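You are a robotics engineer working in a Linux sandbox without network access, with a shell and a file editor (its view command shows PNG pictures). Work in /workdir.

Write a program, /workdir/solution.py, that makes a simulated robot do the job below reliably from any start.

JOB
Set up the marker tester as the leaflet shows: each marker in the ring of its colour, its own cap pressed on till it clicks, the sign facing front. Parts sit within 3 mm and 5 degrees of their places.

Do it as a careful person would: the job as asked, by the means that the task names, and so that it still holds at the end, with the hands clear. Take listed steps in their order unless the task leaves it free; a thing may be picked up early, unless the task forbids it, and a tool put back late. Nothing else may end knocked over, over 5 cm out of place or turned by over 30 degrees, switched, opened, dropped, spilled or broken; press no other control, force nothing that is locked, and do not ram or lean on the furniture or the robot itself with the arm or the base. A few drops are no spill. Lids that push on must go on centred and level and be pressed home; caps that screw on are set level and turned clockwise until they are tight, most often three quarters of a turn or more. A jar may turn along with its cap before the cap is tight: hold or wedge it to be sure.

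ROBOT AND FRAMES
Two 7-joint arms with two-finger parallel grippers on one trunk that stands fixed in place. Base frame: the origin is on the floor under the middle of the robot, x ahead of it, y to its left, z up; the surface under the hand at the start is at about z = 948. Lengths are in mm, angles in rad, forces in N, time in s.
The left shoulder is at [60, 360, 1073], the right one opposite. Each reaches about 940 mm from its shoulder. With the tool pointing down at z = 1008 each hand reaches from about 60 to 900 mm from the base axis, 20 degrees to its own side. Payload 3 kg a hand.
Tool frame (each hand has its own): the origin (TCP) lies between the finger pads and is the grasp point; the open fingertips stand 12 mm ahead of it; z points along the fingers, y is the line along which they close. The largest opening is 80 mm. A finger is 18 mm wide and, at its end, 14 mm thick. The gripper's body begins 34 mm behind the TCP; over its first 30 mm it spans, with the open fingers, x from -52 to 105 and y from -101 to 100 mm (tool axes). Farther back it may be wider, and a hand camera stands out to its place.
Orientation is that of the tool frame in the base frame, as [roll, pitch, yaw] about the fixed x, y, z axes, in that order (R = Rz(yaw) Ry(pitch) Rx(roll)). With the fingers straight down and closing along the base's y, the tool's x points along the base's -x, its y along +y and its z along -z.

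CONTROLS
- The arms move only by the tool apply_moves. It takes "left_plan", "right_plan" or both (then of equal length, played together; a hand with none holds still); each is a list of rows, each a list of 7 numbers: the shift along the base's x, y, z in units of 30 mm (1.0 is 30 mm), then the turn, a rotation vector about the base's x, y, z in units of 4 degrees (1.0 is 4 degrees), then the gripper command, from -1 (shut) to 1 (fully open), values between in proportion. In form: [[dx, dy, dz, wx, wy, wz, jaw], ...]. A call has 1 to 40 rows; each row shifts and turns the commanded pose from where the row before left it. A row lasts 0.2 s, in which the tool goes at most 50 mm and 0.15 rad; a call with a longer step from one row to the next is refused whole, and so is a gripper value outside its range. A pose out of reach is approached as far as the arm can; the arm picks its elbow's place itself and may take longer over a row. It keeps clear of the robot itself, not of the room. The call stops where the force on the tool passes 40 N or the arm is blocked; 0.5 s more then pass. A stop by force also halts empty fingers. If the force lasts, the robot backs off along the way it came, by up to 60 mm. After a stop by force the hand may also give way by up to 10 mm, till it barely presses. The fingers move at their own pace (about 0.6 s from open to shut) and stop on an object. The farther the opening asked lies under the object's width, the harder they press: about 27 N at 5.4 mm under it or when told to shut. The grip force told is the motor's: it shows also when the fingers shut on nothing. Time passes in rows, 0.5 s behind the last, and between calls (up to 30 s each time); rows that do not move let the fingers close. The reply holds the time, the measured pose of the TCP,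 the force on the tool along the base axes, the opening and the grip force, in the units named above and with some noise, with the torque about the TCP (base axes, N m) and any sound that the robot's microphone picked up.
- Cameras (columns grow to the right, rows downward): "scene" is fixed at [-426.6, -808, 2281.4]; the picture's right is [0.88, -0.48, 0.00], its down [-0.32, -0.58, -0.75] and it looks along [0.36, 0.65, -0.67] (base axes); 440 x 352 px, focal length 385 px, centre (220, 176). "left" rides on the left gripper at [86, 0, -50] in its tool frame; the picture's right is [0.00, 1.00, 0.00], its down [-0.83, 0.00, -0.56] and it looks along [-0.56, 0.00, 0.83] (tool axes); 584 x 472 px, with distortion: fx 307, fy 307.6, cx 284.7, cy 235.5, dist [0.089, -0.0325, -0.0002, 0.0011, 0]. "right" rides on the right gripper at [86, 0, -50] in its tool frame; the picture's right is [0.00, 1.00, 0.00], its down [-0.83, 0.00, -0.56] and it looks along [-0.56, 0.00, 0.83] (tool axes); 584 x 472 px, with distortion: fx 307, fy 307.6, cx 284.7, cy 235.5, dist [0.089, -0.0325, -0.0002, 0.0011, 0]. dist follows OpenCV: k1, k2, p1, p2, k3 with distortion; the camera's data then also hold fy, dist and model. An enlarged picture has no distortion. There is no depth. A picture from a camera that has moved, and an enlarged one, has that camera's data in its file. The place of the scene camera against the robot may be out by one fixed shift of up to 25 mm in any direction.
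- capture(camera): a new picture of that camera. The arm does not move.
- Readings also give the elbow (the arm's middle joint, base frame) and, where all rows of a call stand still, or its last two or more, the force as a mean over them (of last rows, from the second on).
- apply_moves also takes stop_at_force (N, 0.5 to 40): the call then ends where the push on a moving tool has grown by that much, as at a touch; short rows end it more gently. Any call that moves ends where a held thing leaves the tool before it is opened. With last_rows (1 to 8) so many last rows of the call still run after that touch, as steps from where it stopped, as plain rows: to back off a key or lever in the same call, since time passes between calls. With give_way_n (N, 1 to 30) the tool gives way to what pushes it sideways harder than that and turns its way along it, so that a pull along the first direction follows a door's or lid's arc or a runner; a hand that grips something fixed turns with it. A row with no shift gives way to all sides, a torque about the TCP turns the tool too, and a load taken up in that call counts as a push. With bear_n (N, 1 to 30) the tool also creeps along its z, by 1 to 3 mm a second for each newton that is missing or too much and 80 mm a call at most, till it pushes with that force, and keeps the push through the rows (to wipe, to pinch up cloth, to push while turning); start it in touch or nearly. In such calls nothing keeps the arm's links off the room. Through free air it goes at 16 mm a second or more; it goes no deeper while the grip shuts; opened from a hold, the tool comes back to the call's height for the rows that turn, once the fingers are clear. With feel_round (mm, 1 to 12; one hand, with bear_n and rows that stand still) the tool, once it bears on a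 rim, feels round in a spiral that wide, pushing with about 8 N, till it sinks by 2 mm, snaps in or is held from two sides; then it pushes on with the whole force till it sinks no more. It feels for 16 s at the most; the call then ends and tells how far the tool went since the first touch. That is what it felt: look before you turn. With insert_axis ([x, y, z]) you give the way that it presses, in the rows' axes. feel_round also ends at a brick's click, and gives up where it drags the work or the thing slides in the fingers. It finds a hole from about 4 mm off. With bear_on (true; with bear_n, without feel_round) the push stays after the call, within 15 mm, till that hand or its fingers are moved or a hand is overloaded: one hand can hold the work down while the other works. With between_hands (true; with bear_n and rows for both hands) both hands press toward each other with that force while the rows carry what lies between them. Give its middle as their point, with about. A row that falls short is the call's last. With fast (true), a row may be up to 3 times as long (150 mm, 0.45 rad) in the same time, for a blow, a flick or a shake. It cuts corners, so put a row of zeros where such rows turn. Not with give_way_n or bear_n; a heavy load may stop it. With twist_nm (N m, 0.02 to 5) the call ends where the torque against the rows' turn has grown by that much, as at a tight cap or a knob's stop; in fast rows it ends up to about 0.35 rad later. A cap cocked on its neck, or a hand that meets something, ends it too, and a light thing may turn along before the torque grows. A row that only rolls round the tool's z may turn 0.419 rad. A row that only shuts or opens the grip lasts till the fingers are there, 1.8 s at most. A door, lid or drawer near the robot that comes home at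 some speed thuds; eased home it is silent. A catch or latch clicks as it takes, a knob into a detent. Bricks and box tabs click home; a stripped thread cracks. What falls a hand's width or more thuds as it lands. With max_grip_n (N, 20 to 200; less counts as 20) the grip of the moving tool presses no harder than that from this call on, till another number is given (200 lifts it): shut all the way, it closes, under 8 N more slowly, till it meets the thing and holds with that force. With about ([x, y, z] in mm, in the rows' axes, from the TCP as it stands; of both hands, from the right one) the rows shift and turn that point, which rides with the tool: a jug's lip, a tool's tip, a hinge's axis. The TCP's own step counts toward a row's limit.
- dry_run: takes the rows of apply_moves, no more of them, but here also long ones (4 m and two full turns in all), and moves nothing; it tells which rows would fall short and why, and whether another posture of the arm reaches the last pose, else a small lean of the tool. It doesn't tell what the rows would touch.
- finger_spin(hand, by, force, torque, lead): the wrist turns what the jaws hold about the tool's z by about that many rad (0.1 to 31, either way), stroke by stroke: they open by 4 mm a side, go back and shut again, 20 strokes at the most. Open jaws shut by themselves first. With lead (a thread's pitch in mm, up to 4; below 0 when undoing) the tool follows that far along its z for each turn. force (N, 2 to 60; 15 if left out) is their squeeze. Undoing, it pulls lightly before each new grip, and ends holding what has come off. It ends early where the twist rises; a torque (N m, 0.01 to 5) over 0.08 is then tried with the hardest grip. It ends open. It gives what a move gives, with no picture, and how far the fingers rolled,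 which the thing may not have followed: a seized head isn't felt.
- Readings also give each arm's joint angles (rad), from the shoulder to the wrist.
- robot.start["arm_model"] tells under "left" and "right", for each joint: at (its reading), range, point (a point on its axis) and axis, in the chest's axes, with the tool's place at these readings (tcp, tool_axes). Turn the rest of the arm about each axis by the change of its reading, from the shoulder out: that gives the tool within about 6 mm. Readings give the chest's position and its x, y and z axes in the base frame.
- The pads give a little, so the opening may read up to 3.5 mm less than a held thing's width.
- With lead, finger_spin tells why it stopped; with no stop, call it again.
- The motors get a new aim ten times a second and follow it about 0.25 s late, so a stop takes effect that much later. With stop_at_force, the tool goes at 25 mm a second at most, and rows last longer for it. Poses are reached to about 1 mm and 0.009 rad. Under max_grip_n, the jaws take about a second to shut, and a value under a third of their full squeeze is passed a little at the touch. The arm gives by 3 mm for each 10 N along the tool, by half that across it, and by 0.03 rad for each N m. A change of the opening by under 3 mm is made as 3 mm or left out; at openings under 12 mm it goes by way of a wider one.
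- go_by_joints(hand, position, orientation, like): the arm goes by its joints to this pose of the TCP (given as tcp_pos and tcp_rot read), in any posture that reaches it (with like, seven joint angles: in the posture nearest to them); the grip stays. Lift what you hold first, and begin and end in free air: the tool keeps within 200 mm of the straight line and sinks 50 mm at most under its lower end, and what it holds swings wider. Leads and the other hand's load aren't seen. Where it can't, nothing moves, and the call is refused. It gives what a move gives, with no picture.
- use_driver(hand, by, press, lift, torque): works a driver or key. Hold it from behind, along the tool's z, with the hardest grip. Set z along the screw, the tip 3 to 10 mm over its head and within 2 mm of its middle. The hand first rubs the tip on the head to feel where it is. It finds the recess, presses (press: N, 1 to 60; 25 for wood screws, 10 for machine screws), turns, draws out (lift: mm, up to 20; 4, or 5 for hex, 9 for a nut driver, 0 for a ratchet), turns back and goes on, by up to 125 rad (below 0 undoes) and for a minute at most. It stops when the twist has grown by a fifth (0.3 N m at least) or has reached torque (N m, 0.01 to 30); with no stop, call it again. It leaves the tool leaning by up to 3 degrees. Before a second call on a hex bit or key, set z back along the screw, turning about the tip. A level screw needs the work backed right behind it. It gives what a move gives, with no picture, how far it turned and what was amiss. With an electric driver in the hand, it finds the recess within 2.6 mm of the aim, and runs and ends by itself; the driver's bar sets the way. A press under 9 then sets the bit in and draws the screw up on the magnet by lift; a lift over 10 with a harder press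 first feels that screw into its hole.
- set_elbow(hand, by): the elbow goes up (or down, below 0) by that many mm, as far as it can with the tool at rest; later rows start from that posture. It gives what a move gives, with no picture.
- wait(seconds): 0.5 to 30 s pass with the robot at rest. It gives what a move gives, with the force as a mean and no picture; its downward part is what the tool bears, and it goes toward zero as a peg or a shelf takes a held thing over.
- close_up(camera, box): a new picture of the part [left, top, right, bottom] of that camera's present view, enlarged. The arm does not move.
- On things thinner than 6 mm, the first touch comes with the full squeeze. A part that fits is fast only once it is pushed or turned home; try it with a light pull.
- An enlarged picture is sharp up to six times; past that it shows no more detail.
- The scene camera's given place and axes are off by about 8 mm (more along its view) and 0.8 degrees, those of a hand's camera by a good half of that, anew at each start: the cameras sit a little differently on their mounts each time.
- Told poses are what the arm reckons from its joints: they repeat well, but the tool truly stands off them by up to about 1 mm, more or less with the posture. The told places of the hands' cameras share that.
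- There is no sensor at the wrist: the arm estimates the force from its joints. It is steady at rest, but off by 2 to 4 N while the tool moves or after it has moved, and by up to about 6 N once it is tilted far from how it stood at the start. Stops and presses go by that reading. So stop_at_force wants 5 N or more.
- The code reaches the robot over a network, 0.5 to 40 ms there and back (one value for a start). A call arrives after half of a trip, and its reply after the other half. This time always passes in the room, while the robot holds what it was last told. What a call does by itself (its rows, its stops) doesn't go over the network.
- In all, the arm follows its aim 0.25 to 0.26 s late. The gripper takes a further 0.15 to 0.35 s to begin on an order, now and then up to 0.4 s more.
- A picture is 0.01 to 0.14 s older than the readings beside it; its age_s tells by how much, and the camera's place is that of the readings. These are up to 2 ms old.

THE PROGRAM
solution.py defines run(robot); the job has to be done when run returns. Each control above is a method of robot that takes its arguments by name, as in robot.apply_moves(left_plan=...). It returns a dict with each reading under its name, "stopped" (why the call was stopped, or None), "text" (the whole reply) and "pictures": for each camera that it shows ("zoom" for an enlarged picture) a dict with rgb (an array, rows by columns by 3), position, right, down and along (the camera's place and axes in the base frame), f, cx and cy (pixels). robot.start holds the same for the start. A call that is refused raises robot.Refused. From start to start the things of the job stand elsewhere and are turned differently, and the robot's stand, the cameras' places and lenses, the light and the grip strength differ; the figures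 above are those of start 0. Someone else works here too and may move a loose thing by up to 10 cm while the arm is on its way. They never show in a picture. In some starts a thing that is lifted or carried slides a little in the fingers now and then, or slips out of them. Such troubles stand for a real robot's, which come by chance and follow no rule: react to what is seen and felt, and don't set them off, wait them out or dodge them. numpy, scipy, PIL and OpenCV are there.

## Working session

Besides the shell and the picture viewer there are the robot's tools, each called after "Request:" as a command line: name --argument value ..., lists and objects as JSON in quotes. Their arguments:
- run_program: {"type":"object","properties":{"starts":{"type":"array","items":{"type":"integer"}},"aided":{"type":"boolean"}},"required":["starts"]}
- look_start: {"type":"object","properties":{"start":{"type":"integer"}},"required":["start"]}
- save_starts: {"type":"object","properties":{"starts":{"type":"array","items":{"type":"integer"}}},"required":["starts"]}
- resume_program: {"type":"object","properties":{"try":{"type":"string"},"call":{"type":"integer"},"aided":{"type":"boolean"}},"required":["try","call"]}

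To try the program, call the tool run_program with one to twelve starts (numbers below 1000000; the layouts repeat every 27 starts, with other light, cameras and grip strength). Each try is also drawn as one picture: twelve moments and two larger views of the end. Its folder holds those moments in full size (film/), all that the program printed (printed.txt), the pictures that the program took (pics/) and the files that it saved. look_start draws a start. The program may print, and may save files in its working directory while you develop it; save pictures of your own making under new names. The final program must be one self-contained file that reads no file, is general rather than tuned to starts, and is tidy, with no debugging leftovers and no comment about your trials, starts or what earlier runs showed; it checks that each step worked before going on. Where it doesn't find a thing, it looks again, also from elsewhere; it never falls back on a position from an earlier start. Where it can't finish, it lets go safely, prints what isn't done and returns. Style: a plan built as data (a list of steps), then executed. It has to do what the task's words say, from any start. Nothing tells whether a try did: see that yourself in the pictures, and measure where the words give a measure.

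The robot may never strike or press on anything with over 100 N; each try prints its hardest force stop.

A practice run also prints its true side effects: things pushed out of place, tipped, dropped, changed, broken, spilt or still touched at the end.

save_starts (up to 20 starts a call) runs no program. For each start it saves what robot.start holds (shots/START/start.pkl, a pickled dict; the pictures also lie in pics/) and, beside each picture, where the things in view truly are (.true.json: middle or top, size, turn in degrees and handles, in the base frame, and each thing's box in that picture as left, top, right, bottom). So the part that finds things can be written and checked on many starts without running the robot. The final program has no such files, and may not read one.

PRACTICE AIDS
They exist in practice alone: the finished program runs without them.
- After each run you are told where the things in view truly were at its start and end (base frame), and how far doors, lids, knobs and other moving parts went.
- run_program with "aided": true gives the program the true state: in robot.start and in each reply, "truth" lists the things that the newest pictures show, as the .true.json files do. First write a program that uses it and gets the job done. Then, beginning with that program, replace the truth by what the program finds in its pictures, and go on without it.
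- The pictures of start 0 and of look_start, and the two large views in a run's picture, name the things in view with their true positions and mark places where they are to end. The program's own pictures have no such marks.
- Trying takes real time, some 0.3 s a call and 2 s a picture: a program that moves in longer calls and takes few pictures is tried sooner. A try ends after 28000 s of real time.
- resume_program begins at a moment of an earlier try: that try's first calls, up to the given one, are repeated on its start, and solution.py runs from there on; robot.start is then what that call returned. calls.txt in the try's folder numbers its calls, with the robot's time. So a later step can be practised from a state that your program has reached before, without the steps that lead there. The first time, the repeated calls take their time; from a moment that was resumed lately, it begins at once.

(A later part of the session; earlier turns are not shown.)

```bash
cd /workdir && cat dev/p3.py
```

```text
# ---------------------------------------------------------------- grips

APPROACH = 45.0    # parts are taken and set down along an upright stroke of this length
STAGING = grid((-130,), (-70, -20, 30, 80), (0,))    # free places on the board for changing the grip


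@dataclass
class Grip:
    tools: Pose       # tool poses that all give this hold
    openings: np.ndarray
    hold: Pose
    width: float
    cost: float


def standing_grips(part, final):
    shape = part.shape
    upside_down = end_for_end(Pose(), shape) if part.pose.axis[2] < 0 else Pose()
    spins = Pose(np.zeros((36, 3)), about("z", np.arange(0, 360, 10)))
    for depth, tilt in grid((10, 14, 18), range(25, 61, 5) if final else range(-20, 51, 10)):
        R = pointing(0, tilt)
        tool = Pose((shape.length - depth) * UP - PAD_MIDDLE * R[:, 2], R)
        yield Grip(part.pose @ upside_down @ spins @ tool, np.full(36, shape.width + 12), (upside_down @ tool).inverse(),
                   shape.width, ((tilt - 40) / 20) ** 2 * final + abs(depth - 12) / 10)


def lying_grips(part, final):
    """Grips with the fingertips just off the ground: across the rod, perhaps askew or leaning, or end to end."""
    shape, flat = part.shape, Pose(R=about("y", -90))
    if final:
        ways = grid(shape.length - np.array((10, 14, 18)), (0,), range(-55, -24, 5), (0,), (3,))
    else:
        spread, tilts = shape.length / 2 + np.arange(-18, 19, 4.5), range(-50, 51, 10)
        ways = np.vstack([grid(spread, (0, 180), tilts, (0,), (3, 5.5)), grid(spread, (0, 180), tilts, (-6, 6), (2.5,))])
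        if shape is CAP:
            ways = np.vstack([ways, grid((shape.length / 2,), (-90, 90), tilts, (0,), (3, 6))])
    for along, azimuth, tilt, lean, gap in ways:
        across = azimuth % 180 == 0
        skews = np.array([0] if final else [0, -10, 10, -20, 20, -30, 30, -40, 40, -50, 50][:11 if across else 5])
        width = shape.width if across else shape.length
        openings = 8 + width / np.cos(np.radians(skews)) + 18 * abs(np.tan(np.radians(skews)))
        R = about("x", lean) @ pointing(azimuth + skews, tilt)
        height = gap - shape.width / 2 - fingertip_height(R[0])
        tools = flat @ Pose(np.tile(about("x", lean) @ (along, 0, height), (len(skews), 1)), R)
        cost = ((tilt + 42) / 20) ** 2 if final else abs(along - shape.length / 2) / 8 + abs(tilt) / 20
        yield Grip(part.pose @ tools, openings, tools[0].inverse(), width, cost + abs(lean) / 2 + max(gap - 3, 0) / 2)


def sign_grips(part, final):
    """Grips on the upper part of either side."""
    for side, height, tilt in grid((-1, 1), (163, 140, 120), range(40, 81, 5)):
        tool = Pose((0, side * (SIGN_HALF_WIDTH - 12), height), pointing(-90 * side, tilt))
        yield Grip(batch([part.pose @ tool]), np.array([24.0]), tool.inverse(), SIGN.width,
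                   ((tilt - 55) / 20) ** 2 + (163 - height) / 30)


def grips(part, final):
    """The ways to take a part; the final ones let the hand's camera watch it go into its place."""
    ways = sign_grips if part.shape is SIGN else standing_grips if part.upright else lying_grips
    return [grip for grip in ways(part, final) if hand_distance(grip.hold(part.shape.surface), 80).min() > 4]


def placing(tool, hold, point, axis, spins=0.0):
    """Tool poses that bring a held part's foot to a point and its axis to a direction, then spun about the vertical."""
    R = about("z", spins) @ turn(swing(tool.R @ hold.axis, axis)) @ tool.R
    return Pose(point - R @ hold.p, R)


def settled(pose):
    """A rod's pose spun about its axis so that, if it lies, its x points down."""
    if abs(pose.axis[2]) > 0.7:
        return pose
    return Pose(pose.p, about("z", heading(pose.axis)) @ about("y", np.degrees(np.arccos(pose.axis[2]))))


@dataclass
class Transfer:
    hand: Hand
    grip: Grip
    choice: int
    place: Pose
    cost: float


# ---------------------------------------------------------------- the bench: what is known, and getting about on it

STANDING_SPREAD, LYING_SPREAD = np.array([[1, 1, 0.3, 0.5, 0.5, 0.01], [0.2, 1.5, 1.5, 3, 0.35, 0.01]])
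EXITS = [(0, 0, 0), (0, 0, 50), (0, 0, 110), (0, 0, 180), (-110, 0, 30), (-170, 0, 110), (-240, 0, 190)]
LOOKING_HEIGHT = 195.0
RACK_AREA = grid((-125, 80), (150, 260), (0, 110))
PEG_AREA = grid((-135, 95), (-260, -110), (0, 45))
SEARCH_AREAS = [grid((x - 130, x + 130), (y - 170, y + 170), (0,)) for x in (-30, -200) for y in (0, -230, 230)]
SLOT_VIEWS = [(-75, 56), (-25, 56)]
RING_AREA = grid((-55, 35), (-74, 74), (45,))
RING_VIEWS = [(0, 24, 280), (-45, 46, 195), (-25, 46, 95), (0, 12, 95), (30, 36, 95), (45, 56, 195)]    # aside, slant, height


class Bench:
    def __init__(self, robot):
        self.left, self.right = self.hands = Hand(robot, "left"), Hand(robot, "right")
        self.kit, self.surveyed = None, False
        self.parts = {(shape, ring): Part(shape, ring=ring) for shape in (MARKER, CAP) for ring in range(len(RINGS))}
        self.parts[SIGN, None] = Part(SIGN)

    @property
    def holder(self):
        """Where the sign stands in its holder."""
        return self.kit @ Pose(np.mean(HOLDER, axis=1) * (1, 1, 0), about("z", -90))

    def goal(self, part):
        """Where a part belongs."""
        if part.shape is SIGN:
            return self.kit @ Pose(SLOT_FLOOR)
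        return self.kit @ Pose(RINGS[part.ring] + UP * (BARREL_LENGTH * (part.shape is CAP) - HOLE_DEPTH))

    def in_place(self, part):
        """Whether a part's pose is that of its place. The sign, which could lean in its slot, has to stand quite upright."""
        goal = self.goal(part)
        offset = np.linalg.norm(part.middle - goal((0, 0, part.shape.length / 2)))
        if part.shape is SIGN:
            return offset < 2.5 and np.linalg.norm(turn_vector(goal.R.T @ part.pose.R)) < 1.6
        return offset < 4 and part.pose.axis[2] > np.cos(np.radians(5))

    def seen_parts(self, without=None):
        return np.vstack([np.zeros((0, 3))] + [part.pose(part.shape.surface) for part in self.parts.values()
                                               if part.pose and part is not without])

    def cloud(self, without=None):
        """Points on everything that the hands must not touch; until the survey is over, the stores count as full."""
        return np.vstack([self.kit(FIXTURES), self.seen_parts(without)] + [self.kit(STORES)] * (not self.surveyed))

    def ground(self, point):
        return self.kit.p[2] + support_height(self.kit.inverse()([point]))[0]

    def in_sight(self, part):
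        """A test for which points on a part are hidden neither by other things nor by the camera's own fingers."""
        cloud = np.vstack([self.kit(FIXTURES), self.seen_parts(part)])

        def test(view, points):
            ends = points + 12 * unit(view.camera.p - points)
            gaps = segment_distance(cloud[cloud[:, 2] > points[:, 2].min()], ends, np.broadcast_to(view.camera.p, ends.shape))
            local = self.kit.inverse()(points)
            return (gaps > 4.5) & (local[:, 2] > support_height(local) - 2.5) & past_fingers(view, points)

        return test

    def nearer_hand(self, point):
        return self.left if self.kit.inverse()(point)[1] > -100 else self.right

    # -- routes

    def go(self, hand, goal, alone=True):
        """Takes a hand to a pose by a short and roomy route. Unless both are needed, the other one makes way first."""
        if alone:
            self.park(self.right if hand is self.left else self.left)
        cloud, floor = self.cloud(hand.held), self.kit.p[2] + min(0, self.ground(goal.p) - self.kit.p[2])
        load = hand.held and (hand.held.shape, hand.hold)
        start, opening = hand.pose, hand.reading("opening")
        least = min(6, *hand.clearance(batch([start, goal]), cloud, floor, opening, load)) - 0.7
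        legs = {}

        def leg(a, b):
            if (a, b) not in legs:
                tools = batch(hand.between(a, b, 14, 6))
                room = hand.clearance(tools, cloud, floor, opening, load)
                if load:
                    carried = (tools @ hand.hold).R[:, 2] @ load[0].outline.T + (tools @ hand.hold).p[:, 2:]
                    room = np.minimum(room, carried.min(1) - floor)
                blocked = room.min() < least or hand.ease(tools).min() < min(2, hand.ease(start) - 3)
                legs[a, b] = (np.inf if blocked else 6 * np.maximum(16 - room, 0).sum(), room.min() < 20)
            return legs[a, b]

        def length(route):
            return np.linalg.norm(np.diff(batch(route).p, axis=0), axis=1).sum()

        outs, ins = ([end] + [Pose(end.p + offset, end.R) for offset in EXITS[1:]] for end in (start, goal))
        routes = [list(dict.fromkeys((start, a, b, goal))) for a, b in itertools.product(outs, ins)]
        rated = []
        for route in sorted(routes, key=length):
            if len(rated) > 2 and length(route) > min(cost for cost, _ in rated):
                break
            cost = length(route) + sum(leg(a, b)[0] for a, b in zip(route, route[1:]))
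            if cost < np.inf:
                rated.append((cost, route))
        for _, route in sorted(rated, key=lambda item: item[0])[:6]:
            if hand.can_follow(route[1:]):
                return hand.follow(route[1:], [leg(a, b)[1] for a, b in zip(route, route[1:])])
        raise NoRoute(f"the {hand.side} hand found no route")

    def park(self, hand):
        rest = Pose(hand.shoulder + (370, 50 * hand.outward, 200), DOWN)
        if hand.miss(rest) > 15:
            self.go(hand, rest, alone=False) if self.kit else hand.follow([rest], [False])

    # -- looking

    def look(self, hand, points, *wishes, part=None, alone=True, height=LOOKING_HEIGHT):
        """A picture of some points from above a height, along a ray as near as may be to a wish (azimuth, slant)."""
        target = points.mean(0)
        azimuth, slant, lag = grid(range(-180, 180, 10), (12, 24, 36, 46, 56, 64), (12, 25, 45)).T
        R, rays = pointing(azimuth, slant - lag), pointing(azimuth, slant)[..., 2]
        drop = (R[:, 2] @ (np.vstack([HAND_CORNERS, (0, 0, 18)]) - hand.eye.p).T).min(1)
        distance = np.maximum((self.kit.p[2] + height - drop - target[2]) / -rays[:, 2],
                              1.7 * np.linalg.norm(points - target, axis=1).max())
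        eyes = target - distance[:, None] * rays
        tools = Pose(eyes - R @ hand.eye.p, R)
        wished = pointing(*np.array(wishes, float).T)[..., 2]
        ease = hand.ease(tools)
        cost = np.degrees(np.arccos(np.clip(rays @ wished.T, -1, 1))).min(1) + abs(lag - 25) / 4 + 200 / np.maximum(ease, 1)
        best = [i for i in np.argsort(cost)[:120] if ease[i] > 10]
        cloud = self.cloud(part)
        if part and best:
            sight = segment_distance(cloud[cloud[:, 2] > target[2]], target - 22 * rays[best], eyes[best])
            cost[best] += 5 * np.maximum(12 - sight, 0)
        room = hand.clearance(tools[best], self.cloud(), self.kit.p[2], 80)
        for i in sorted(np.array(best)[room > 20], key=lambda i: cost[i])[:8]:
            try:
                self.go(hand, tools[i], alone)
            except NoRoute:
                continue
            hand.open(80.0)
            return hand.picture(points)
        raise Trouble(f"the {hand.side} hand found no place to look from")

    def find_stand(self):
        """Finds the stand roughly, and balances each camera's colours on the board."""
        for hand in self.hands:
            self.park(hand)
        for hand, (x, y, azimuth) in itertools.product(self.hands, [(540, 180, -20), (500, 20, -10), (520, 380, -15)]):
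            hand.follow([Pose((x, y * hand.outward, TABLE_HEIGHT + 330), pointing(azimuth * hand.outward, 5))], [False])
            view = hand.picture()
            hand.gain = hand.gain * 112 / np.percentile(view.rgb[..., 1], 70)
            self.kit = search_stand(View(view.picture, gain=hand.gain))
            if self.kit:
                return
            if y > 300:
                self.park(hand)
        raise Trouble("the stand was not found")

    def balance_colours(self, hand):
        view = self.look(hand, self.kit(SEARCH_AREAS[0]), (hand.azimuth_to(self.kit.p), 36))
        pixels = view.project(self.kit(grid(range(-160, 131, 5), range(-295, 296, 5), (0,))))
        board = view.read(view.rgb, pixels[view.shows(pixels)])
        lit = board[np.argsort(board[:, 1])][int(0.7 * len(board)):int(0.9 * len(board))]
        hand.gain = hand.gain * BOARD_RGB / np.median(lit, axis=0)

    def calibrate(self):
        """Fits the stand's pose and both cameras' mounts to the rings as seen from several sides, far and near."""
        sights = []
        for hand in self.hands:
            self.balance_colours(hand)
            for aside, slant, height in RING_VIEWS:
                view = self.look(hand, self.kit(RING_AREA), (hand.azimuth_to(self.kit.p) + aside, slant), height=height)
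                rough = search_stand(view)
                if not rough:
                    continue
                colours = read_ring_colours(view, rough)
                rings = [(lathe([(0, RING_OUTSIDE)], 64) + ring, colour) for ring, colour in zip(RINGS, colours)]
                found = fit([view], rings, rough, np.array([8, 8, 8, 2, 2, 3]), usable=past_fingers)
                if found.quality > 0.6:
                    sights.append((hand, view, view.project(found.pose(RINGS)), colours))
            if sum(sight[0] is hand for sight in sights) < 4:
                raise Trouble(f"the {hand.side} camera did not see the rings well enough")

        def kit_from(values):
            return self.kit @ Pose(values[12:15], about("z", values[15]))

        def residuals(values):
            mounts = dict(zip(self.hands, values[:12].reshape(2, 6)))
            rings = kit_from(values)(RINGS)
            gaps = [(view.project(rings, view.told.nudged(mounts[hand])) - pixels) / view.scale(rings)[:, None]
                    for hand, view, pixels, _ in sights]
            return np.append(np.ravel(gaps) / 0.5, values / (*2 * (5, 5, 10, 0.7, 0.7, 0.7), 30, 30, 10, 10))

        values = least_squares(residuals, np.zeros(16), loss="soft_l1").x
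        self.left.mount, self.right.mount = values[:12].reshape(2, 6)
        self.kit = kit_from(values)
        readings = [colours for *_, colours in sights]
        for (shape, ring), part in self.parts.items():
            part.colour = None if shape is SIGN else max(readings, key=readings.count)[ring]

    def refit(self, part, views, guesses, slack=1.0):
        """Fits a marker or cap near the best of some guesses, with more or less slack. Tells whether it was there."""
        fits = [fit(views, part.bodies, settled(guess), slack * (STANDING_SPREAD if abs(guess.axis[2]) > 0.7 else LYING_SPREAD),
                    usable=self.in_sight(part)) for guess in guesses]
        found = max(fits, key=lambda found: found.quality)
        part.known = found.quality > (0.55 if slack > 1 else 0.45)
        if part.known:
            part.pose = settled(found.pose)
            rest = self.ground(part.middle) + part.shape.width / 2
            if abs(part.pose.axis[2]) < 0.07 and abs(part.middle[2] - rest) < 2:
                part.pose = settled(Pose(np.append(part.pose.p[:2], rest), turn(swing(UP, part.pose.axis * (1, 1, 0)))))
        return part.known

    def confirm(self, part, views):
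        """Tells whether a marker or cap is still where it was, and corrects its pose."""
        return self.refit(part, views, [part.pose @ Pose((0, 0, slide)) for slide in ((0,) if part.upright else (0, -8, 8))])

    def recognise(self, part, views):
        """Looks for a marker or cap in these pictures. Tells whether it is there."""
        others = [self.kit(ring_band(RING_OUTSIDE + 2, RINGS[part.ring]))]
        others += [other.pose(other.shape.surface) for other in self.parts.values()
                   if other.known and other.colour == part.colour]
        guesses = search_rod(views, part, self.kit, others) + [self.goal(part)]
        if any(self.refit(part, views, guesses, slack) for slack in (2.5, 10)):
            on_peg = np.linalg.norm(self.kit(PEGS) - part.pose.p, axis=1).min() < 5
            part.ends_known = part.shape is MARKER or (part.upright and on_peg) or self.in_place(part)
        return part.known

    def find(self, part):
        """Searches for a marker or cap: where it was last, where its kind is kept, then all round."""
        areas = [self.kit(area) for area in (RACK_AREA if part.shape is MARKER else PEG_AREA, *SEARCH_AREAS)]
        if part.pose:
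            last = np.append(part.middle[:2], self.kit.p[2])
            areas = [last + grid((-110, 110), (-110, 110), (0, 60))] + sorted(areas, key=lambda a: np.linalg.norm(a.mean(0) - last))
        for area in areas:
            hand, views = self.nearer_hand(area.mean(0)), []
            for azimuth, slant in ((-50, 36), (5, 30), (-20, 12)):
                views.append(self.look(hand, area, (azimuth, slant)))
                if any(self.recognise(part, [other, views[-1]]) for other in views[:-1]):
                    return
        raise Trouble(f"the {part} was not found")

    def tell_ends(self, cap):
        """Looks at a loose cap's ends until it is clear which is the mouth."""
        hand, views, evidence = self.nearer_hand(cap.middle), [], 0
        way = heading(cap.pose.axis)
        wishes = [[(way, 56), (way + 180, 56)], [(way + 25, 46), (way + 205, 46)], [(way - 25, 56), (way + 155, 56)]]
        for wish in [[(0, 12)], [(-40, 24)]] if cap.upright else wishes:
            views.append(self.look(hand, cap.middle + grid(*3 * [(-30, 30)]), *wish, part=cap))
            if not self.confirm(cap, views):
                raise Trouble(f"the {cap} is no longer where it was")
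            evidence = mouth_evidence(views, cap, self.in_sight(cap))
            if abs(evidence) >= 1:
                break
        if evidence < 0:
            cap.pose = settled(end_for_end(cap.pose, CAP))
        cap.ends_known = abs(evidence) >= 1

    def sight_sign(self, sign, hand, guess, wishes, loose, alone=True):
        """Fits the sign near a guess in pictures from two sides. Gives its pose, or None, and the pictures."""
        views = [self.look(hand, guess(SIGN.outline), wish, alone=alone) for wish in wishes]
        spread, usable = np.array([2, 5, 4, 3, 2, 1]), self.in_sight(sign)
        best = fit(views, sign.bodies, guess, spread, (3, 1.5, 0.8), usable)
        for start in loose:
            if best.quality > 0.75:
                break
            best = max(best, fit(views, sign.bodies, guess, spread, (4, 2, 0.8), usable, np.array(start, float)),
                       key=lambda found: found.quality)
        return best.pose if best.quality > 0.5 else None, views

    def find_sign(self, sign):
        """Finds the sign standing in its holder or in the slot, and which of its faces is printed."""
        for seat, hand, wishes in ((self.holder, self.right, [(-65, 56), (-25, 56)]), (self.goal(sign), self.left, SLOT_VIEWS)):
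            shifts = [(2.5 * lean, y, 0, 0, 1.6 * lean, 0) for y, lean in grid((0, -6, 6), (0, -1.5, 1.5))]
            pose, views = self.sight_sign(sign, hand, seat, wishes, shifts)
            if pose:
                sign.pose = pose if shows_print(views, pose) else pose @ Pose(R=about("z", 180))
                sign.known = sign.ends_known = True
                return
        raise Trouble("the sign was not found")

    # -- choosing grips

    def rate(self, hand, tools, openings, cloud, floor, load=None):
        """What it costs to come down to these tool poses: much where room or reach is scarce."""
        ease = np.minimum(hand.ease(tools), hand.ease(tools.raised(APPROACH)))
        room = np.where(ease > 3, FAR, 0)
        away = np.linalg.norm(cloud - tools.p.mean(0), axis=1)
        near, around = cloud[away < 50], cloud[away < 380]
        for points, lift in ((near, 0), (around[::7], 0), (around, 0), (around, APPROACH), (around, APPROACH / 2)):
            left = np.nonzero(room > 0.8)[0]
            if len(points) and len(left):
                room[left] = np.minimum(room[left], hand.clearance(
                    tools[left].raised(lift), points, floor, np.broadcast_to(openings, len(room))[left], load))
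        sideways = np.cross(unit(tools.p - hand.shoulder), tools.axis)[:, 2]
        return np.where(room > 0.8, 30 / np.maximum(room, 0.8) + 40 / np.maximum(ease, 3) + 6 * sideways ** 2, np.inf)

    def rate_places(self, hand, part, tool, hold, width, final):
        """The best tool pose for setting a held part down, in its own place or on the board, and what it costs."""
        shape, goal, spins = part.shape, self.goal(part), np.arange(0, 360, 10)
        extra, load, axis = 0, None, tool.R @ hold.axis
        if shape is SIGN:
            places = batch([goal @ hold.inverse()])
        elif final:
            places = placing(tool, hold, goal.p, UP, spins)
        else:
            standing = axis[2] > 0.7 and shape is CAP
            level = UP if standing else unit((axis if abs(axis[2]) < 0.7 else np.sign(axis[2]) * tool.axis) * (1, 1, 0))
            turned = placing(tool, hold, np.zeros(3), level, spins)
            ways = (turned @ hold).axis
            rest = max(0 if standing else shape.width / 2, 2 - turned.p[0, 2] - fingertip_height(turned.R[0]))
            feet = (self.kit(STAGING) + rest * UP)[:, None] - (0 if standing else ways * shape.length / 2)
            places = Pose((turned.p + feet).reshape(-1, 3), np.tile(turned.R, (len(STAGING), 1, 1)))
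            away = self.left.azimuth_to(self.kit(STAGING))[:, None]
            extra = 0 if standing else (abs(wrap(heading(-ways) - away - 10)) / 12).ravel()
            crowd = self.seen_parts(part)
            gaps = np.linalg.norm((crowd - self.kit(STAGING)[:, None])[..., :2], axis=2).min(1)
            extra, load = extra + np.repeat(np.maximum(90 - gaps, 0) / 4, len(spins)), (shape, hold)
        cost = self.rate(hand, places, width + 12, self.cloud(part), self.kit.p[2], load) + extra
        return places[cost.argmin()], cost.min()

    def plan_transfer(self, part, final):
        """The best way for either hand to take a part to its place or, if not final, to a free spot."""
        options, best = grips(part, final), None
        if not options:
            return None
        tools = Pose(np.vstack([grip.tools.p for grip in options]), np.vstack([grip.tools.R for grip in options]))
        openings = np.concatenate([grip.openings for grip in options])
        floor = min(self.kit.p[2], self.ground(part.middle))
        picks = []
        for hand in self.hands:
            costs = self.rate(hand, tools, openings, self.cloud(part), floor)
            journey = np.linalg.norm(hand.pose.p - part.middle) / 300
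            for grip, cost in zip(options, np.split(costs, np.cumsum([len(grip.openings) for grip in options]))):
                cost = cost + (grip.openings - grip.openings.min()) / 3
                picks.append((cost.min() + grip.cost + journey, hand, grip, cost.argmin()))
        for cost, hand, grip, choice in sorted(picks, key=lambda pick: pick[0]):
            if cost + 1.5 >= (best.cost if best else np.inf):
                break
            place, more = self.rate_places(hand, part, grip.tools[choice], grip.hold, grip.width, final)
            if cost + more < (best.cost if best else np.inf):
                best = Transfer(hand, grip, choice, place, cost + more)
        return best
```

```bash
cd /workdir && cat dev/p4.py; cat dev/dbg.py; cat dev/build.sh dev/lg.sh
```

```text
# ---------------------------------------------------------------- handling

def surroundings(part, margin=8):
    """Points that frame a part in a picture."""
    return (part.pose(part.shape.surface)[:, None] + margin * grid(*3 * [(-1, 1)])).reshape(-1, 3)


def choose_transfer(bench, part):
    """Straight to the part's place if that is easy, else by way of a free spot. Also tells which it is."""
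    direct = bench.plan_transfer(part, final=True)
    if part.shape is not SIGN and not (direct and direct.cost < 12):
        relay = bench.plan_transfer(part, final=False)
        if relay and (not direct or relay.cost + 6 < direct.cost):
            return relay, False
    if not direct:
        part.known = False
        raise Trouble(f"there is no room to take the {part}")
    return direct, True


def take(bench, part, transfer):
    """Comes down on a part, after a last look at it, and shuts the fingers on it."""
    hand, grip = transfer.hand, transfer.grip
    pick, opening = grip.tools[transfer.choice], grip.openings[transfer.choice]
    hand.open(min(opening, hand.opening))
    bench.go(hand, pick.raised(APPROACH))
    hand.open(opening)
    if part.shape is not SIGN:
        before = part.pose
        if not bench.confirm(part, [hand.picture(surroundings(part))]):
            raise Trouble(f"the {part} is no longer where it was")
        pick = part.pose @ before.inverse() @ pick
        if hand.clearance(batch([pick]), bench.cloud(part), bench.ground(part.middle) - 50, opening)[0] < 0:
            raise Trouble(f"the {part} has shifted too close to something")
    hand.follow([pick.raised(APPROACH)], within=1)
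    if hand.feel(pick) and hand.pose.p[2] > pick.p[2] + 2.5:
        part.known = False
        raise Trouble(f"the hand met something on its way down to the {part}")
    hand.grip(part, pick, grip.hold, grip.width)


def let_go(hand):
    part = hand.held
    part.pose = part.pose if part.shape is SIGN else settled(part.pose)
    hand.open(min(hand.reading("opening") + 13, 80))
    hand.rise(APPROACH)


def set_down(bench, hand, place):
    bench.go(hand, place.raised(APPROACH))
    hand.feel(place.raised(-1.2))
    let_go(hand)


def sight_held_rod(bench, hand, place):
    """Measures in one picture how the rod sits in the fingers and where it has to go. Gives that goal."""
    part, goal = hand.held, bench.goal(hand.held)
    if part.shape is MARKER:
        seat = Part(MARKER, part.colour, pose=goal.raised(HOLE_DEPTH))
        bodies = [(lathe([(0, RING_OUTSIDE)], 64), part.colour)]
        ray = place.R @ (hand.hold.p - hand.eye.p)
        clear_of_ring = HOLE_DEPTH + 38 * -ray[2] / np.hypot(*ray[:2])
        hand.play([place.raised(np.clip(clear_of_ring, APPROACH, APPROACH + 25))] * 2)
    else:
        seat = bench.parts[MARKER, part.ring]
        bodies = seat.bodies
    view = hand.picture(np.vstack([surroundings(part), seat.pose(bodies[0][0])]))
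    guess, spread = view.tool @ hand.hold, np.array([2, 0.4, 4, 0.7, 3, 0.01])
    best = fit([view], part.bodies, guess, spread, (3, 1.5, 0.8, 0.5), past_fingers)
    for slide, tip in grid((0, -6, 6), (0, -8, 8, -16, 16)) if best.quality < 0.75 else ():
        start = guess.nudged(np.array([0, 0, slide, 0, tip, 0]), hand.hold.inverse().p)
        best = max(best, fit([view], part.bodies, start, 2 * spread, usable=past_fingers), key=lambda found: found.quality)
    if best.quality < 0.45:
        raise Trouble(f"the {part} is not seen in the fingers")
    hand.hold, part.pose = view.tool.inverse() @ best.pose, best.pose
    found = fit([view], bodies, seat.pose, np.array([1, 1, 0.5, 0.5, 0.5, 0.01]), (4, 2, 1, 0.5), bench.in_sight(seat))
    if found.quality < 0.35:
        if part.shape is CAP:
            seat.known = seat.done = False
        raise Trouble(f"the place for the {part} is not where it was")
    return Pose((found.pose @ seat.pose.inverse() @ goal).p, goal.R)


def sight_held_sign(bench, hand):
    """Lets the other camera measure how the sign sits in the fingers."""
    other = bench.left if hand is bench.right else bench.right
    slides = [(0, y, z, tip, 0, 0) for y, z, tip in grid((0, -7, 7), (0, -7, 7), (0, -5, 5))]
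    pose, _ = bench.sight_sign(hand.held, other, hand.pose @ hand.hold, SLOT_VIEWS, slides, alone=False)
    if not pose:
        raise Trouble("the sign is not seen in the fingers")
    hand.hold = hand.pose.inverse() @ pose


def insert(bench, hand, place):
    """Lowers the held part into its place, as deep as it goes under a light touch."""
    part = hand.held
    for attempt, aside in enumerate((0, 0, 1.2, -1.2, 0)):
        bench.go(hand, place.raised(APPROACH), alone=not attempt)
        if part.shape is SIGN:
            sight_held_sign(bench, hand)
            goal = bench.goal(part)
            place = (goal @ Pose((aside, 0, 0))) @ hand.hold.inverse()
        else:
            goal = sight_held_rod(bench, hand, place)
            place = placing(place, hand.hold, goal.p + aside * unit(place.axis * (1, 1, 0)), UP)
        if bench.rate(hand, batch([place]), part.shape.width + 12, bench.cloud(part), bench.kit.p[2])[0] == np.inf:
            place, cost = bench.rate_places(hand, part, hand.pose, hand.hold, part.shape.width, final=True)
            if cost == np.inf:
                break
            continue
        hand.follow([place.raised(APPROACH)], within=0.7)
        hand.clicked = False
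        hand.feel(place.raised(-2))
        if hand.clicked and part.shape is CAP or hand.pose.p[2] - place.p[2] < (10 if part.shape is CAP else 5):
            return
        hand.follow([place.raised(APPROACH)])
    part.ends_known = part.shape is not CAP
    raise Trouble(f"the {part} did not go into its place")


def finish_marker(bench, hand):
    """Lets go of a marker and looks whether it stays in its ring."""
    marker = hand.held
    let_go(hand)
    marker.pose = bench.goal(marker)
    if not (bench.confirm(marker, [hand.picture(surroundings(marker))]) and bench.in_place(marker)):
        marker.known = False
        raise Trouble(f"the {marker} does not stand in its ring")
    marker.pose = bench.goal(marker)


def finish_cap(bench, hand):
    """Presses a cap home till it clicks, and lets go."""
    cap = hand.held
    for force in (22, 28, 30):
        if not hand.clicked:
            hand.press_down(force)
    let_go(hand)
    cap.pose, cap.known = bench.goal(cap), hand.clicked
    if not hand.clicked:
        raise Trouble(f"the {cap} did not click")


def finish_sign(bench, hand):
    """Lets go of the sign so that it stays upright in its slot, and looks whether it did."""
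    sign, other = hand.held, bench.left if hand is bench.right else bench.right
    hand.open(24.0)
    leans = [(2.5 * lean, 0, 0, 0, 1.6 * lean, 0) for lean in (-1.5, 1.5)]
    pose, _ = bench.sight_sign(sign, other, bench.goal(sign), SLOT_VIEWS, leans, alone=False)
    sign.pose, sign.known = pose or sign.pose, bool(pose)
    hand.rise(APPROACH)
    if not (sign.known and bench.in_place(sign)):
        raise Trouble("the sign does not stand upright in its slot")


FINISH = {MARKER: finish_marker, CAP: finish_cap, SIGN: finish_sign}


def locate(bench, part):
    if not part.known:
        bench.find_sign(part) if part.shape is SIGN else bench.find(part)
    if not part.ends_known:
        bench.tell_ends(part)


def put_in_place(bench, part):
    """Takes a part to its place, on the way setting it down for a better grip where that is needed."""
    for _ in range(4):
        locate(bench, part)
        there = bench.in_place(part)
        if there and part.shape is not CAP:
            return
        transfer, final = choose_transfer(bench, part)
        hand = transfer.hand
        hand.clicked = False
        take(bench, part, transfer)
        if not there:
            hand.rise(APPROACH)
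            (insert if final else set_down)(bench, hand, transfer.place)
        if there or final:
            return FINISH[part.shape](bench, hand)
    raise Trouble(f"no good grip on the {part} was found")


def put_aside(bench, hand):
    """Sets a held part down: in its holder or on a free spot, or failing that right where the hand is."""
    part = hand.held
    try:
        if part.shape is SIGN:
            place = bench.holder @ hand.hold.inverse()
        else:
            place, _ = bench.rate_places(hand, part, hand.pose, hand.hold, hand.reading("opening"), final=False)
        set_down(bench, hand, place)
    except Trouble:
        for _ in range(3):
            if not hand.held or hand.feel(hand.pose.raised(-120)):
                break
        if hand.held:
            let_go(hand)
    part.known = False


def make_safe(bench):
    """Sets down whatever is still held and lifts the hands off the work."""
    for hand in bench.hands if bench.kit else ():
        try:
            if hand.held:
                put_aside(bench, hand)
            elif hand.clearance(batch([hand.pose]), bench.cloud(), bench.kit.p[2], hand.reading("opening"))[0] < 8:
                hand.rise(25)
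        except Trouble as trouble:
            print("While making safe:", trouble)


# ---------------------------------------------------------------- the plan

def survey(bench):
    """Finds the stand, calibrates the cameras, and finds the loose parts."""
    bench.find_stand()
    bench.calibrate()
    bench.find_sign(bench.parts[SIGN, None])
    for shape, hand, area, wishes in ((CAP, bench.right, PEG_AREA, ((-50, 36), (15, 30))),
                                      (MARKER, bench.left, RACK_AREA, ((-50, 36), (-15, 50)))):
        views = [bench.look(hand, bench.kit(area), wish) for wish in wishes]
        parts = [part for part in bench.parts.values() if part.shape is shape]
        for part in 2 * parts:
            if not part.known:
                bench.recognise(part, views)
    for part in bench.parts.values():
        if not part.known:
            bench.find(part)
    bench.surveyed = True


def place_all(bench, shape, rings):
    """Puts these parts in their places, the nearest first; one that gives trouble twice waits for the others."""
    parts = [bench.parts[shape, ring] for ring in rings]
    while waiting := [part for part in parts if not part.done and part.troubles < MOST_TROUBLES
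                      and (shape is not CAP or bench.parts[MARKER, part.ring].done)]:
        part = min(waiting, key=lambda part: (part.troubles // 2, part.middle[0] if part.pose else 0))
        try:
            put_in_place(bench, part)
            part.done = True
        except Trouble as trouble:
            print("Trouble:", trouble)
            part.troubles += 1
            make_safe(bench)


def withdraw(bench):
    for hand in bench.hands:
        bench.park(hand)


MOST_TROUBLES = 6
PLAN = [(survey,),
        (place_all, MARKER, ROWS[0]), (place_all, CAP, ROWS[0]),
        (place_all, MARKER, ROWS[1]), (place_all, CAP, ROWS[1]),
        (place_all, SIGN, [None]),
        (withdraw,)]


def run(robot):
    bench = Bench(robot)
    for step, *details in PLAN:
        step(bench, *details)
    left = [str(part) for part in bench.parts.values() if not part.done]
    print("Not done: " + ", ".join(left) if left else "The marker tester is set up.")


# ================================================================ DEV ONLY
import pickle as _pk, time as _tm, traceback as _tb, functools as _ft
np.set_printoptions(precision=1, suppress=True, linewidth=200)
_S = dict(n=0, f=0, truth=[], t0=_tm.time(), bench=None, quiet=0)
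def _log(*a):
    b = _S['bench']; t = max(h.reply['time'] for h in b.hands) if b else 0
    with open('log.txt', 'a') as fh: _print('[%5.0f %4.0f]' % (t, _tm.time() - _S['t0']), *a, file=fh)
_print = print
class _Abort(BaseException): pass
def print(*a):
    _log('PRINT', *a); _print(*a, flush=True); _S['quiet'] += 1
    if _S['quiet'] > 8: raise _Abort()
def _near(p, name):
    c = [t for t in _S['truth'] if name in t['name'] and 'centre' in t and (name != 'marker' or t['name'] == 'tester marker')]
    if not c: return ''
    t = min(c, key=lambda t: np.linalg.norm(np.array(t['centre']) - p))
    return 'err %s (tilt %s yaw %s)' % (p - np.array(t['centre']), t['tilt'], t['yaw'] + 90)
def _pp(part):
    if not part.pose: return f'{part}: none'
    mid = part.pose((0, 0, 63.5)) if part.shape is MARKER else part.middle
    return '%s at %s tilt %.1f head %.0f %s' % (part, mid, np.degrees(np.arccos(np.clip(part.pose.axis[2], -1, 1))), heading(part.pose.axis), _near(mid, part.shape.name))
class _Robot:
    def __init__(s, r): s.r = r; s.start = r.start; s.Refused = r.Refused; s.n = 0
    def __getattr__(s, k):
        def call(**kw):
            if _tm.time() - _S['t0'] > 2400: raise _Abort()
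            r = getattr(s.r, k)(**kw); s.n += 1
            if k in ('capture', 'close_up') and r.get('truth'): _S['truth'] = r['truth']
            if r.get('heard'): _log('   heard', r['heard'], 'call', s.n)
            if r.get('stopped'): _log('   stopped:', r['stopped'][:110], 'call', s.n)
            if k == 'dry_run' and 'fall short' in r['text']: _log('   dry:', r['text'][:200])
            return r
        return call
_pic = Hand.picture
def _picture(self, points=None):
    v = _pic(self, points); _S['n'] += 1; v.n = _S['n']
    _pk.dump(dict(picture=v.picture, mount=self.mount, gain=self.gain, tool=(v.tool.p, v.tool.R), opening=v.opening, side=self.side, truth=_S['truth']), open('v%03d.pkl' % v.n, 'wb'))
    return v
Hand.picture = _picture
_fit = fit
def fit(views, bodies, guess, spread, reaches=(5, 2.5, 1.2, 0.7), usable=None, start=None):
    r = _fit(views, bodies, guess, spread, reaches, usable, start); _S['f'] += 1
    ims = []
    for v in views:
        im = np.ascontiguousarray(np.clip(v.rgb * 1.4, 0, 255).astype(np.uint8)[:, :, ::-1])
        ev = np.vstack([c for c, _ in bodies])
        for colour, pts, nrm in silhouette(v, bodies, r.pose, np.linalg.norm(np.ptp(ev, axis=0)) / 60):
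            if not len(pts): continue
            P = r.pose(pts); px = v.project(P); keep = usable(v, P) if usable else np.ones(len(P), bool)
            found, good = find_edges(v, P, nrm, colour, reaches[-1])
            gap = abs(dot(px - found, nrm) / (v.scale(P) + 1.3))
            for q, k, g, d in zip(px, keep, good, gap):
                if abs(q).max() < 5000: cv2.circle(im, tuple(np.rint(q * 16).astype(int)), 18, (255, 0, 255) if not k else (0, 255, 0) if g and d < .5 else (0, 0, 255), -1, cv2.LINE_AA, 4)
        cv2.putText(im, 'f%d v%d %s q%.2f' % (_S['f'], getattr(v, 'n', 0), bodies[0][1], r.quality), (4, 16), 0, .55, (0, 255, 255), 1)
        ims.append(cv2.resize(im, (584, 472)))
    cv2.imwrite('f%03d.jpg' % _S['f'], np.hstack(ims))
    d = guess.inverse() @ r.pose
    _log('      fit f%d v%s %s q%.2f m%.2f shift %s turn %s' % (_S['f'], [getattr(v, 'n', 0) for v in views], bodies[0][1], r.quality, r.misfit, d.p, turn_vector(d.R)))
    return r
def _wrap(owner, name, after=None, before=None):
    f = owner[name] if isinstance(owner, dict) else getattr(owner, name)
    @_ft.wraps(f)
    def g(*a, **k):
        if before: _log(name, before(*a, **k))
        r = f(*a, **k)
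        if after: _log('  ', name, '->', after(r, *a, **k))
        return r
    owner.__setitem__(name, g) if isinstance(owner, dict) else setattr(owner, name, g)
def _tp(T): return '%s az %.0f tilt %.0f' % (T.p, heading(-T.R[:, 0]), np.degrees(np.arcsin(-T.R[2, 0])))
_G = globals()
_wrap(Bench, 'calibrate', lambda r, b: 'kit %s yaw %.2f L %s R %s gains %s %s %s' % (b.kit.p, heading(b.kit.R[:, 0]), np.round(b.left.mount, 2).tolist(), np.round(b.right.mount, 2).tolist(), np.round(b.left.gain, 2).tolist(), np.round(b.right.gain, 2).tolist(), [b.parts[CAP, i].colour for i in range(6)]))
_wrap(Bench, 'find_stand', lambda r, b: (b.kit.p, heading(b.kit.R[:, 0])))
_wrap(Bench, 'refit', lambda r, b, part, *a, **k: (r, _pp(part)))
_wrap(Bench, 'find', lambda r, b, part: _pp(part), lambda b, part: str(part))
_wrap(Bench, 'find_sign', lambda r, b, part: _pp(part) + ' faces %.0f' % heading(-part.pose.R[:, 0]))
_wrap(Bench, 'tell_ends', lambda r, b, part: (part.ends_known, _pp(part)))
_wrap(Bench, 'sight_sign', lambda r, b, s, *a, **k: _pp(Part(SIGN, pose=r[0])))
_wrap(Bench, 'look', lambda r, b, h, *a, **k: 'v%d %s %s elbow %s' % (r.n, h.side, _tp(h.pose), h.reading('elbow')))
_wrap(_G, 'mouth_evidence', lambda r, *a: round(r, 2))
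_wrap(_G, 'choose_transfer', lambda r, b, part: '%s final=%s %s cost %.1f open %.0f pick %s place %s' % (part, r[1], r[0].hand.side, r[0].cost, r[0].grip.openings[r[0].choice], _tp(r[0].grip.tools[r[0].choice]), _tp(r[0].place)))
_wrap(Hand, 'grip', lambda r, h, *a: 'opening %s at %s off %s elbow %s call %d' % (h.reading('opening'), h.pose.p, h.pose.p - a[1].p, h.reading('elbow'), h.robot.n))
_wrap(Hand, 'feel', lambda r, h, goal: 'touched=%s off %s F %s' % (r, h.pose.p - goal.p, h.reading('contact_force')))
_wrap(Hand, 'press_down', lambda r, h, f: 'at %s F %s' % (h.pose.p, h.reading('contact_force')))
_wrap(_G, 'sight_held_rod', lambda r, b, h, pl: 'goal off %s held %s' % (r.p - b.goal(h.held).p, _pp(h.held)))
_wrap(_G, 'put_in_place', lambda r, b, part: 'DONE ' + _pp(part), lambda b, part: '%s call %d' % (part, b.left.robot.n))
_init = Bench.__init__
def _binit(self, robot):
    _init(self, robot); _S['bench'] = self
Bench.__init__ = _binit
_run = run
def run(robot):
    try: _run(_Robot(robot))
    except _Abort: _print('ABORTED')
    except Exception as e: _log(_tb.format_exc()); _print('CRASH', repr(e))
cd /workdir; cat dev/p1.py dev/p2.py dev/p3.py dev/p4.py > solution.py
[ "$1" = final ] || cat dev/dbg.py >> solution.py
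python3 -c "import ast;ast.parse(open('/workdir/solution.py').read())" && wc -l solution.py
# lg.sh run pattern-from : compact log
grep -v "look ->" /workdir/runs/$1/log.txt | grep -v "fit f.*shift" | sed -n "/${2:-put_in_place}/,\$p" | sed 's/  */ /g; s/(True, //; s/ elbow \[[^]]*\]//; s/stopped in row/row/' | cut -c1-${3:-170}
```

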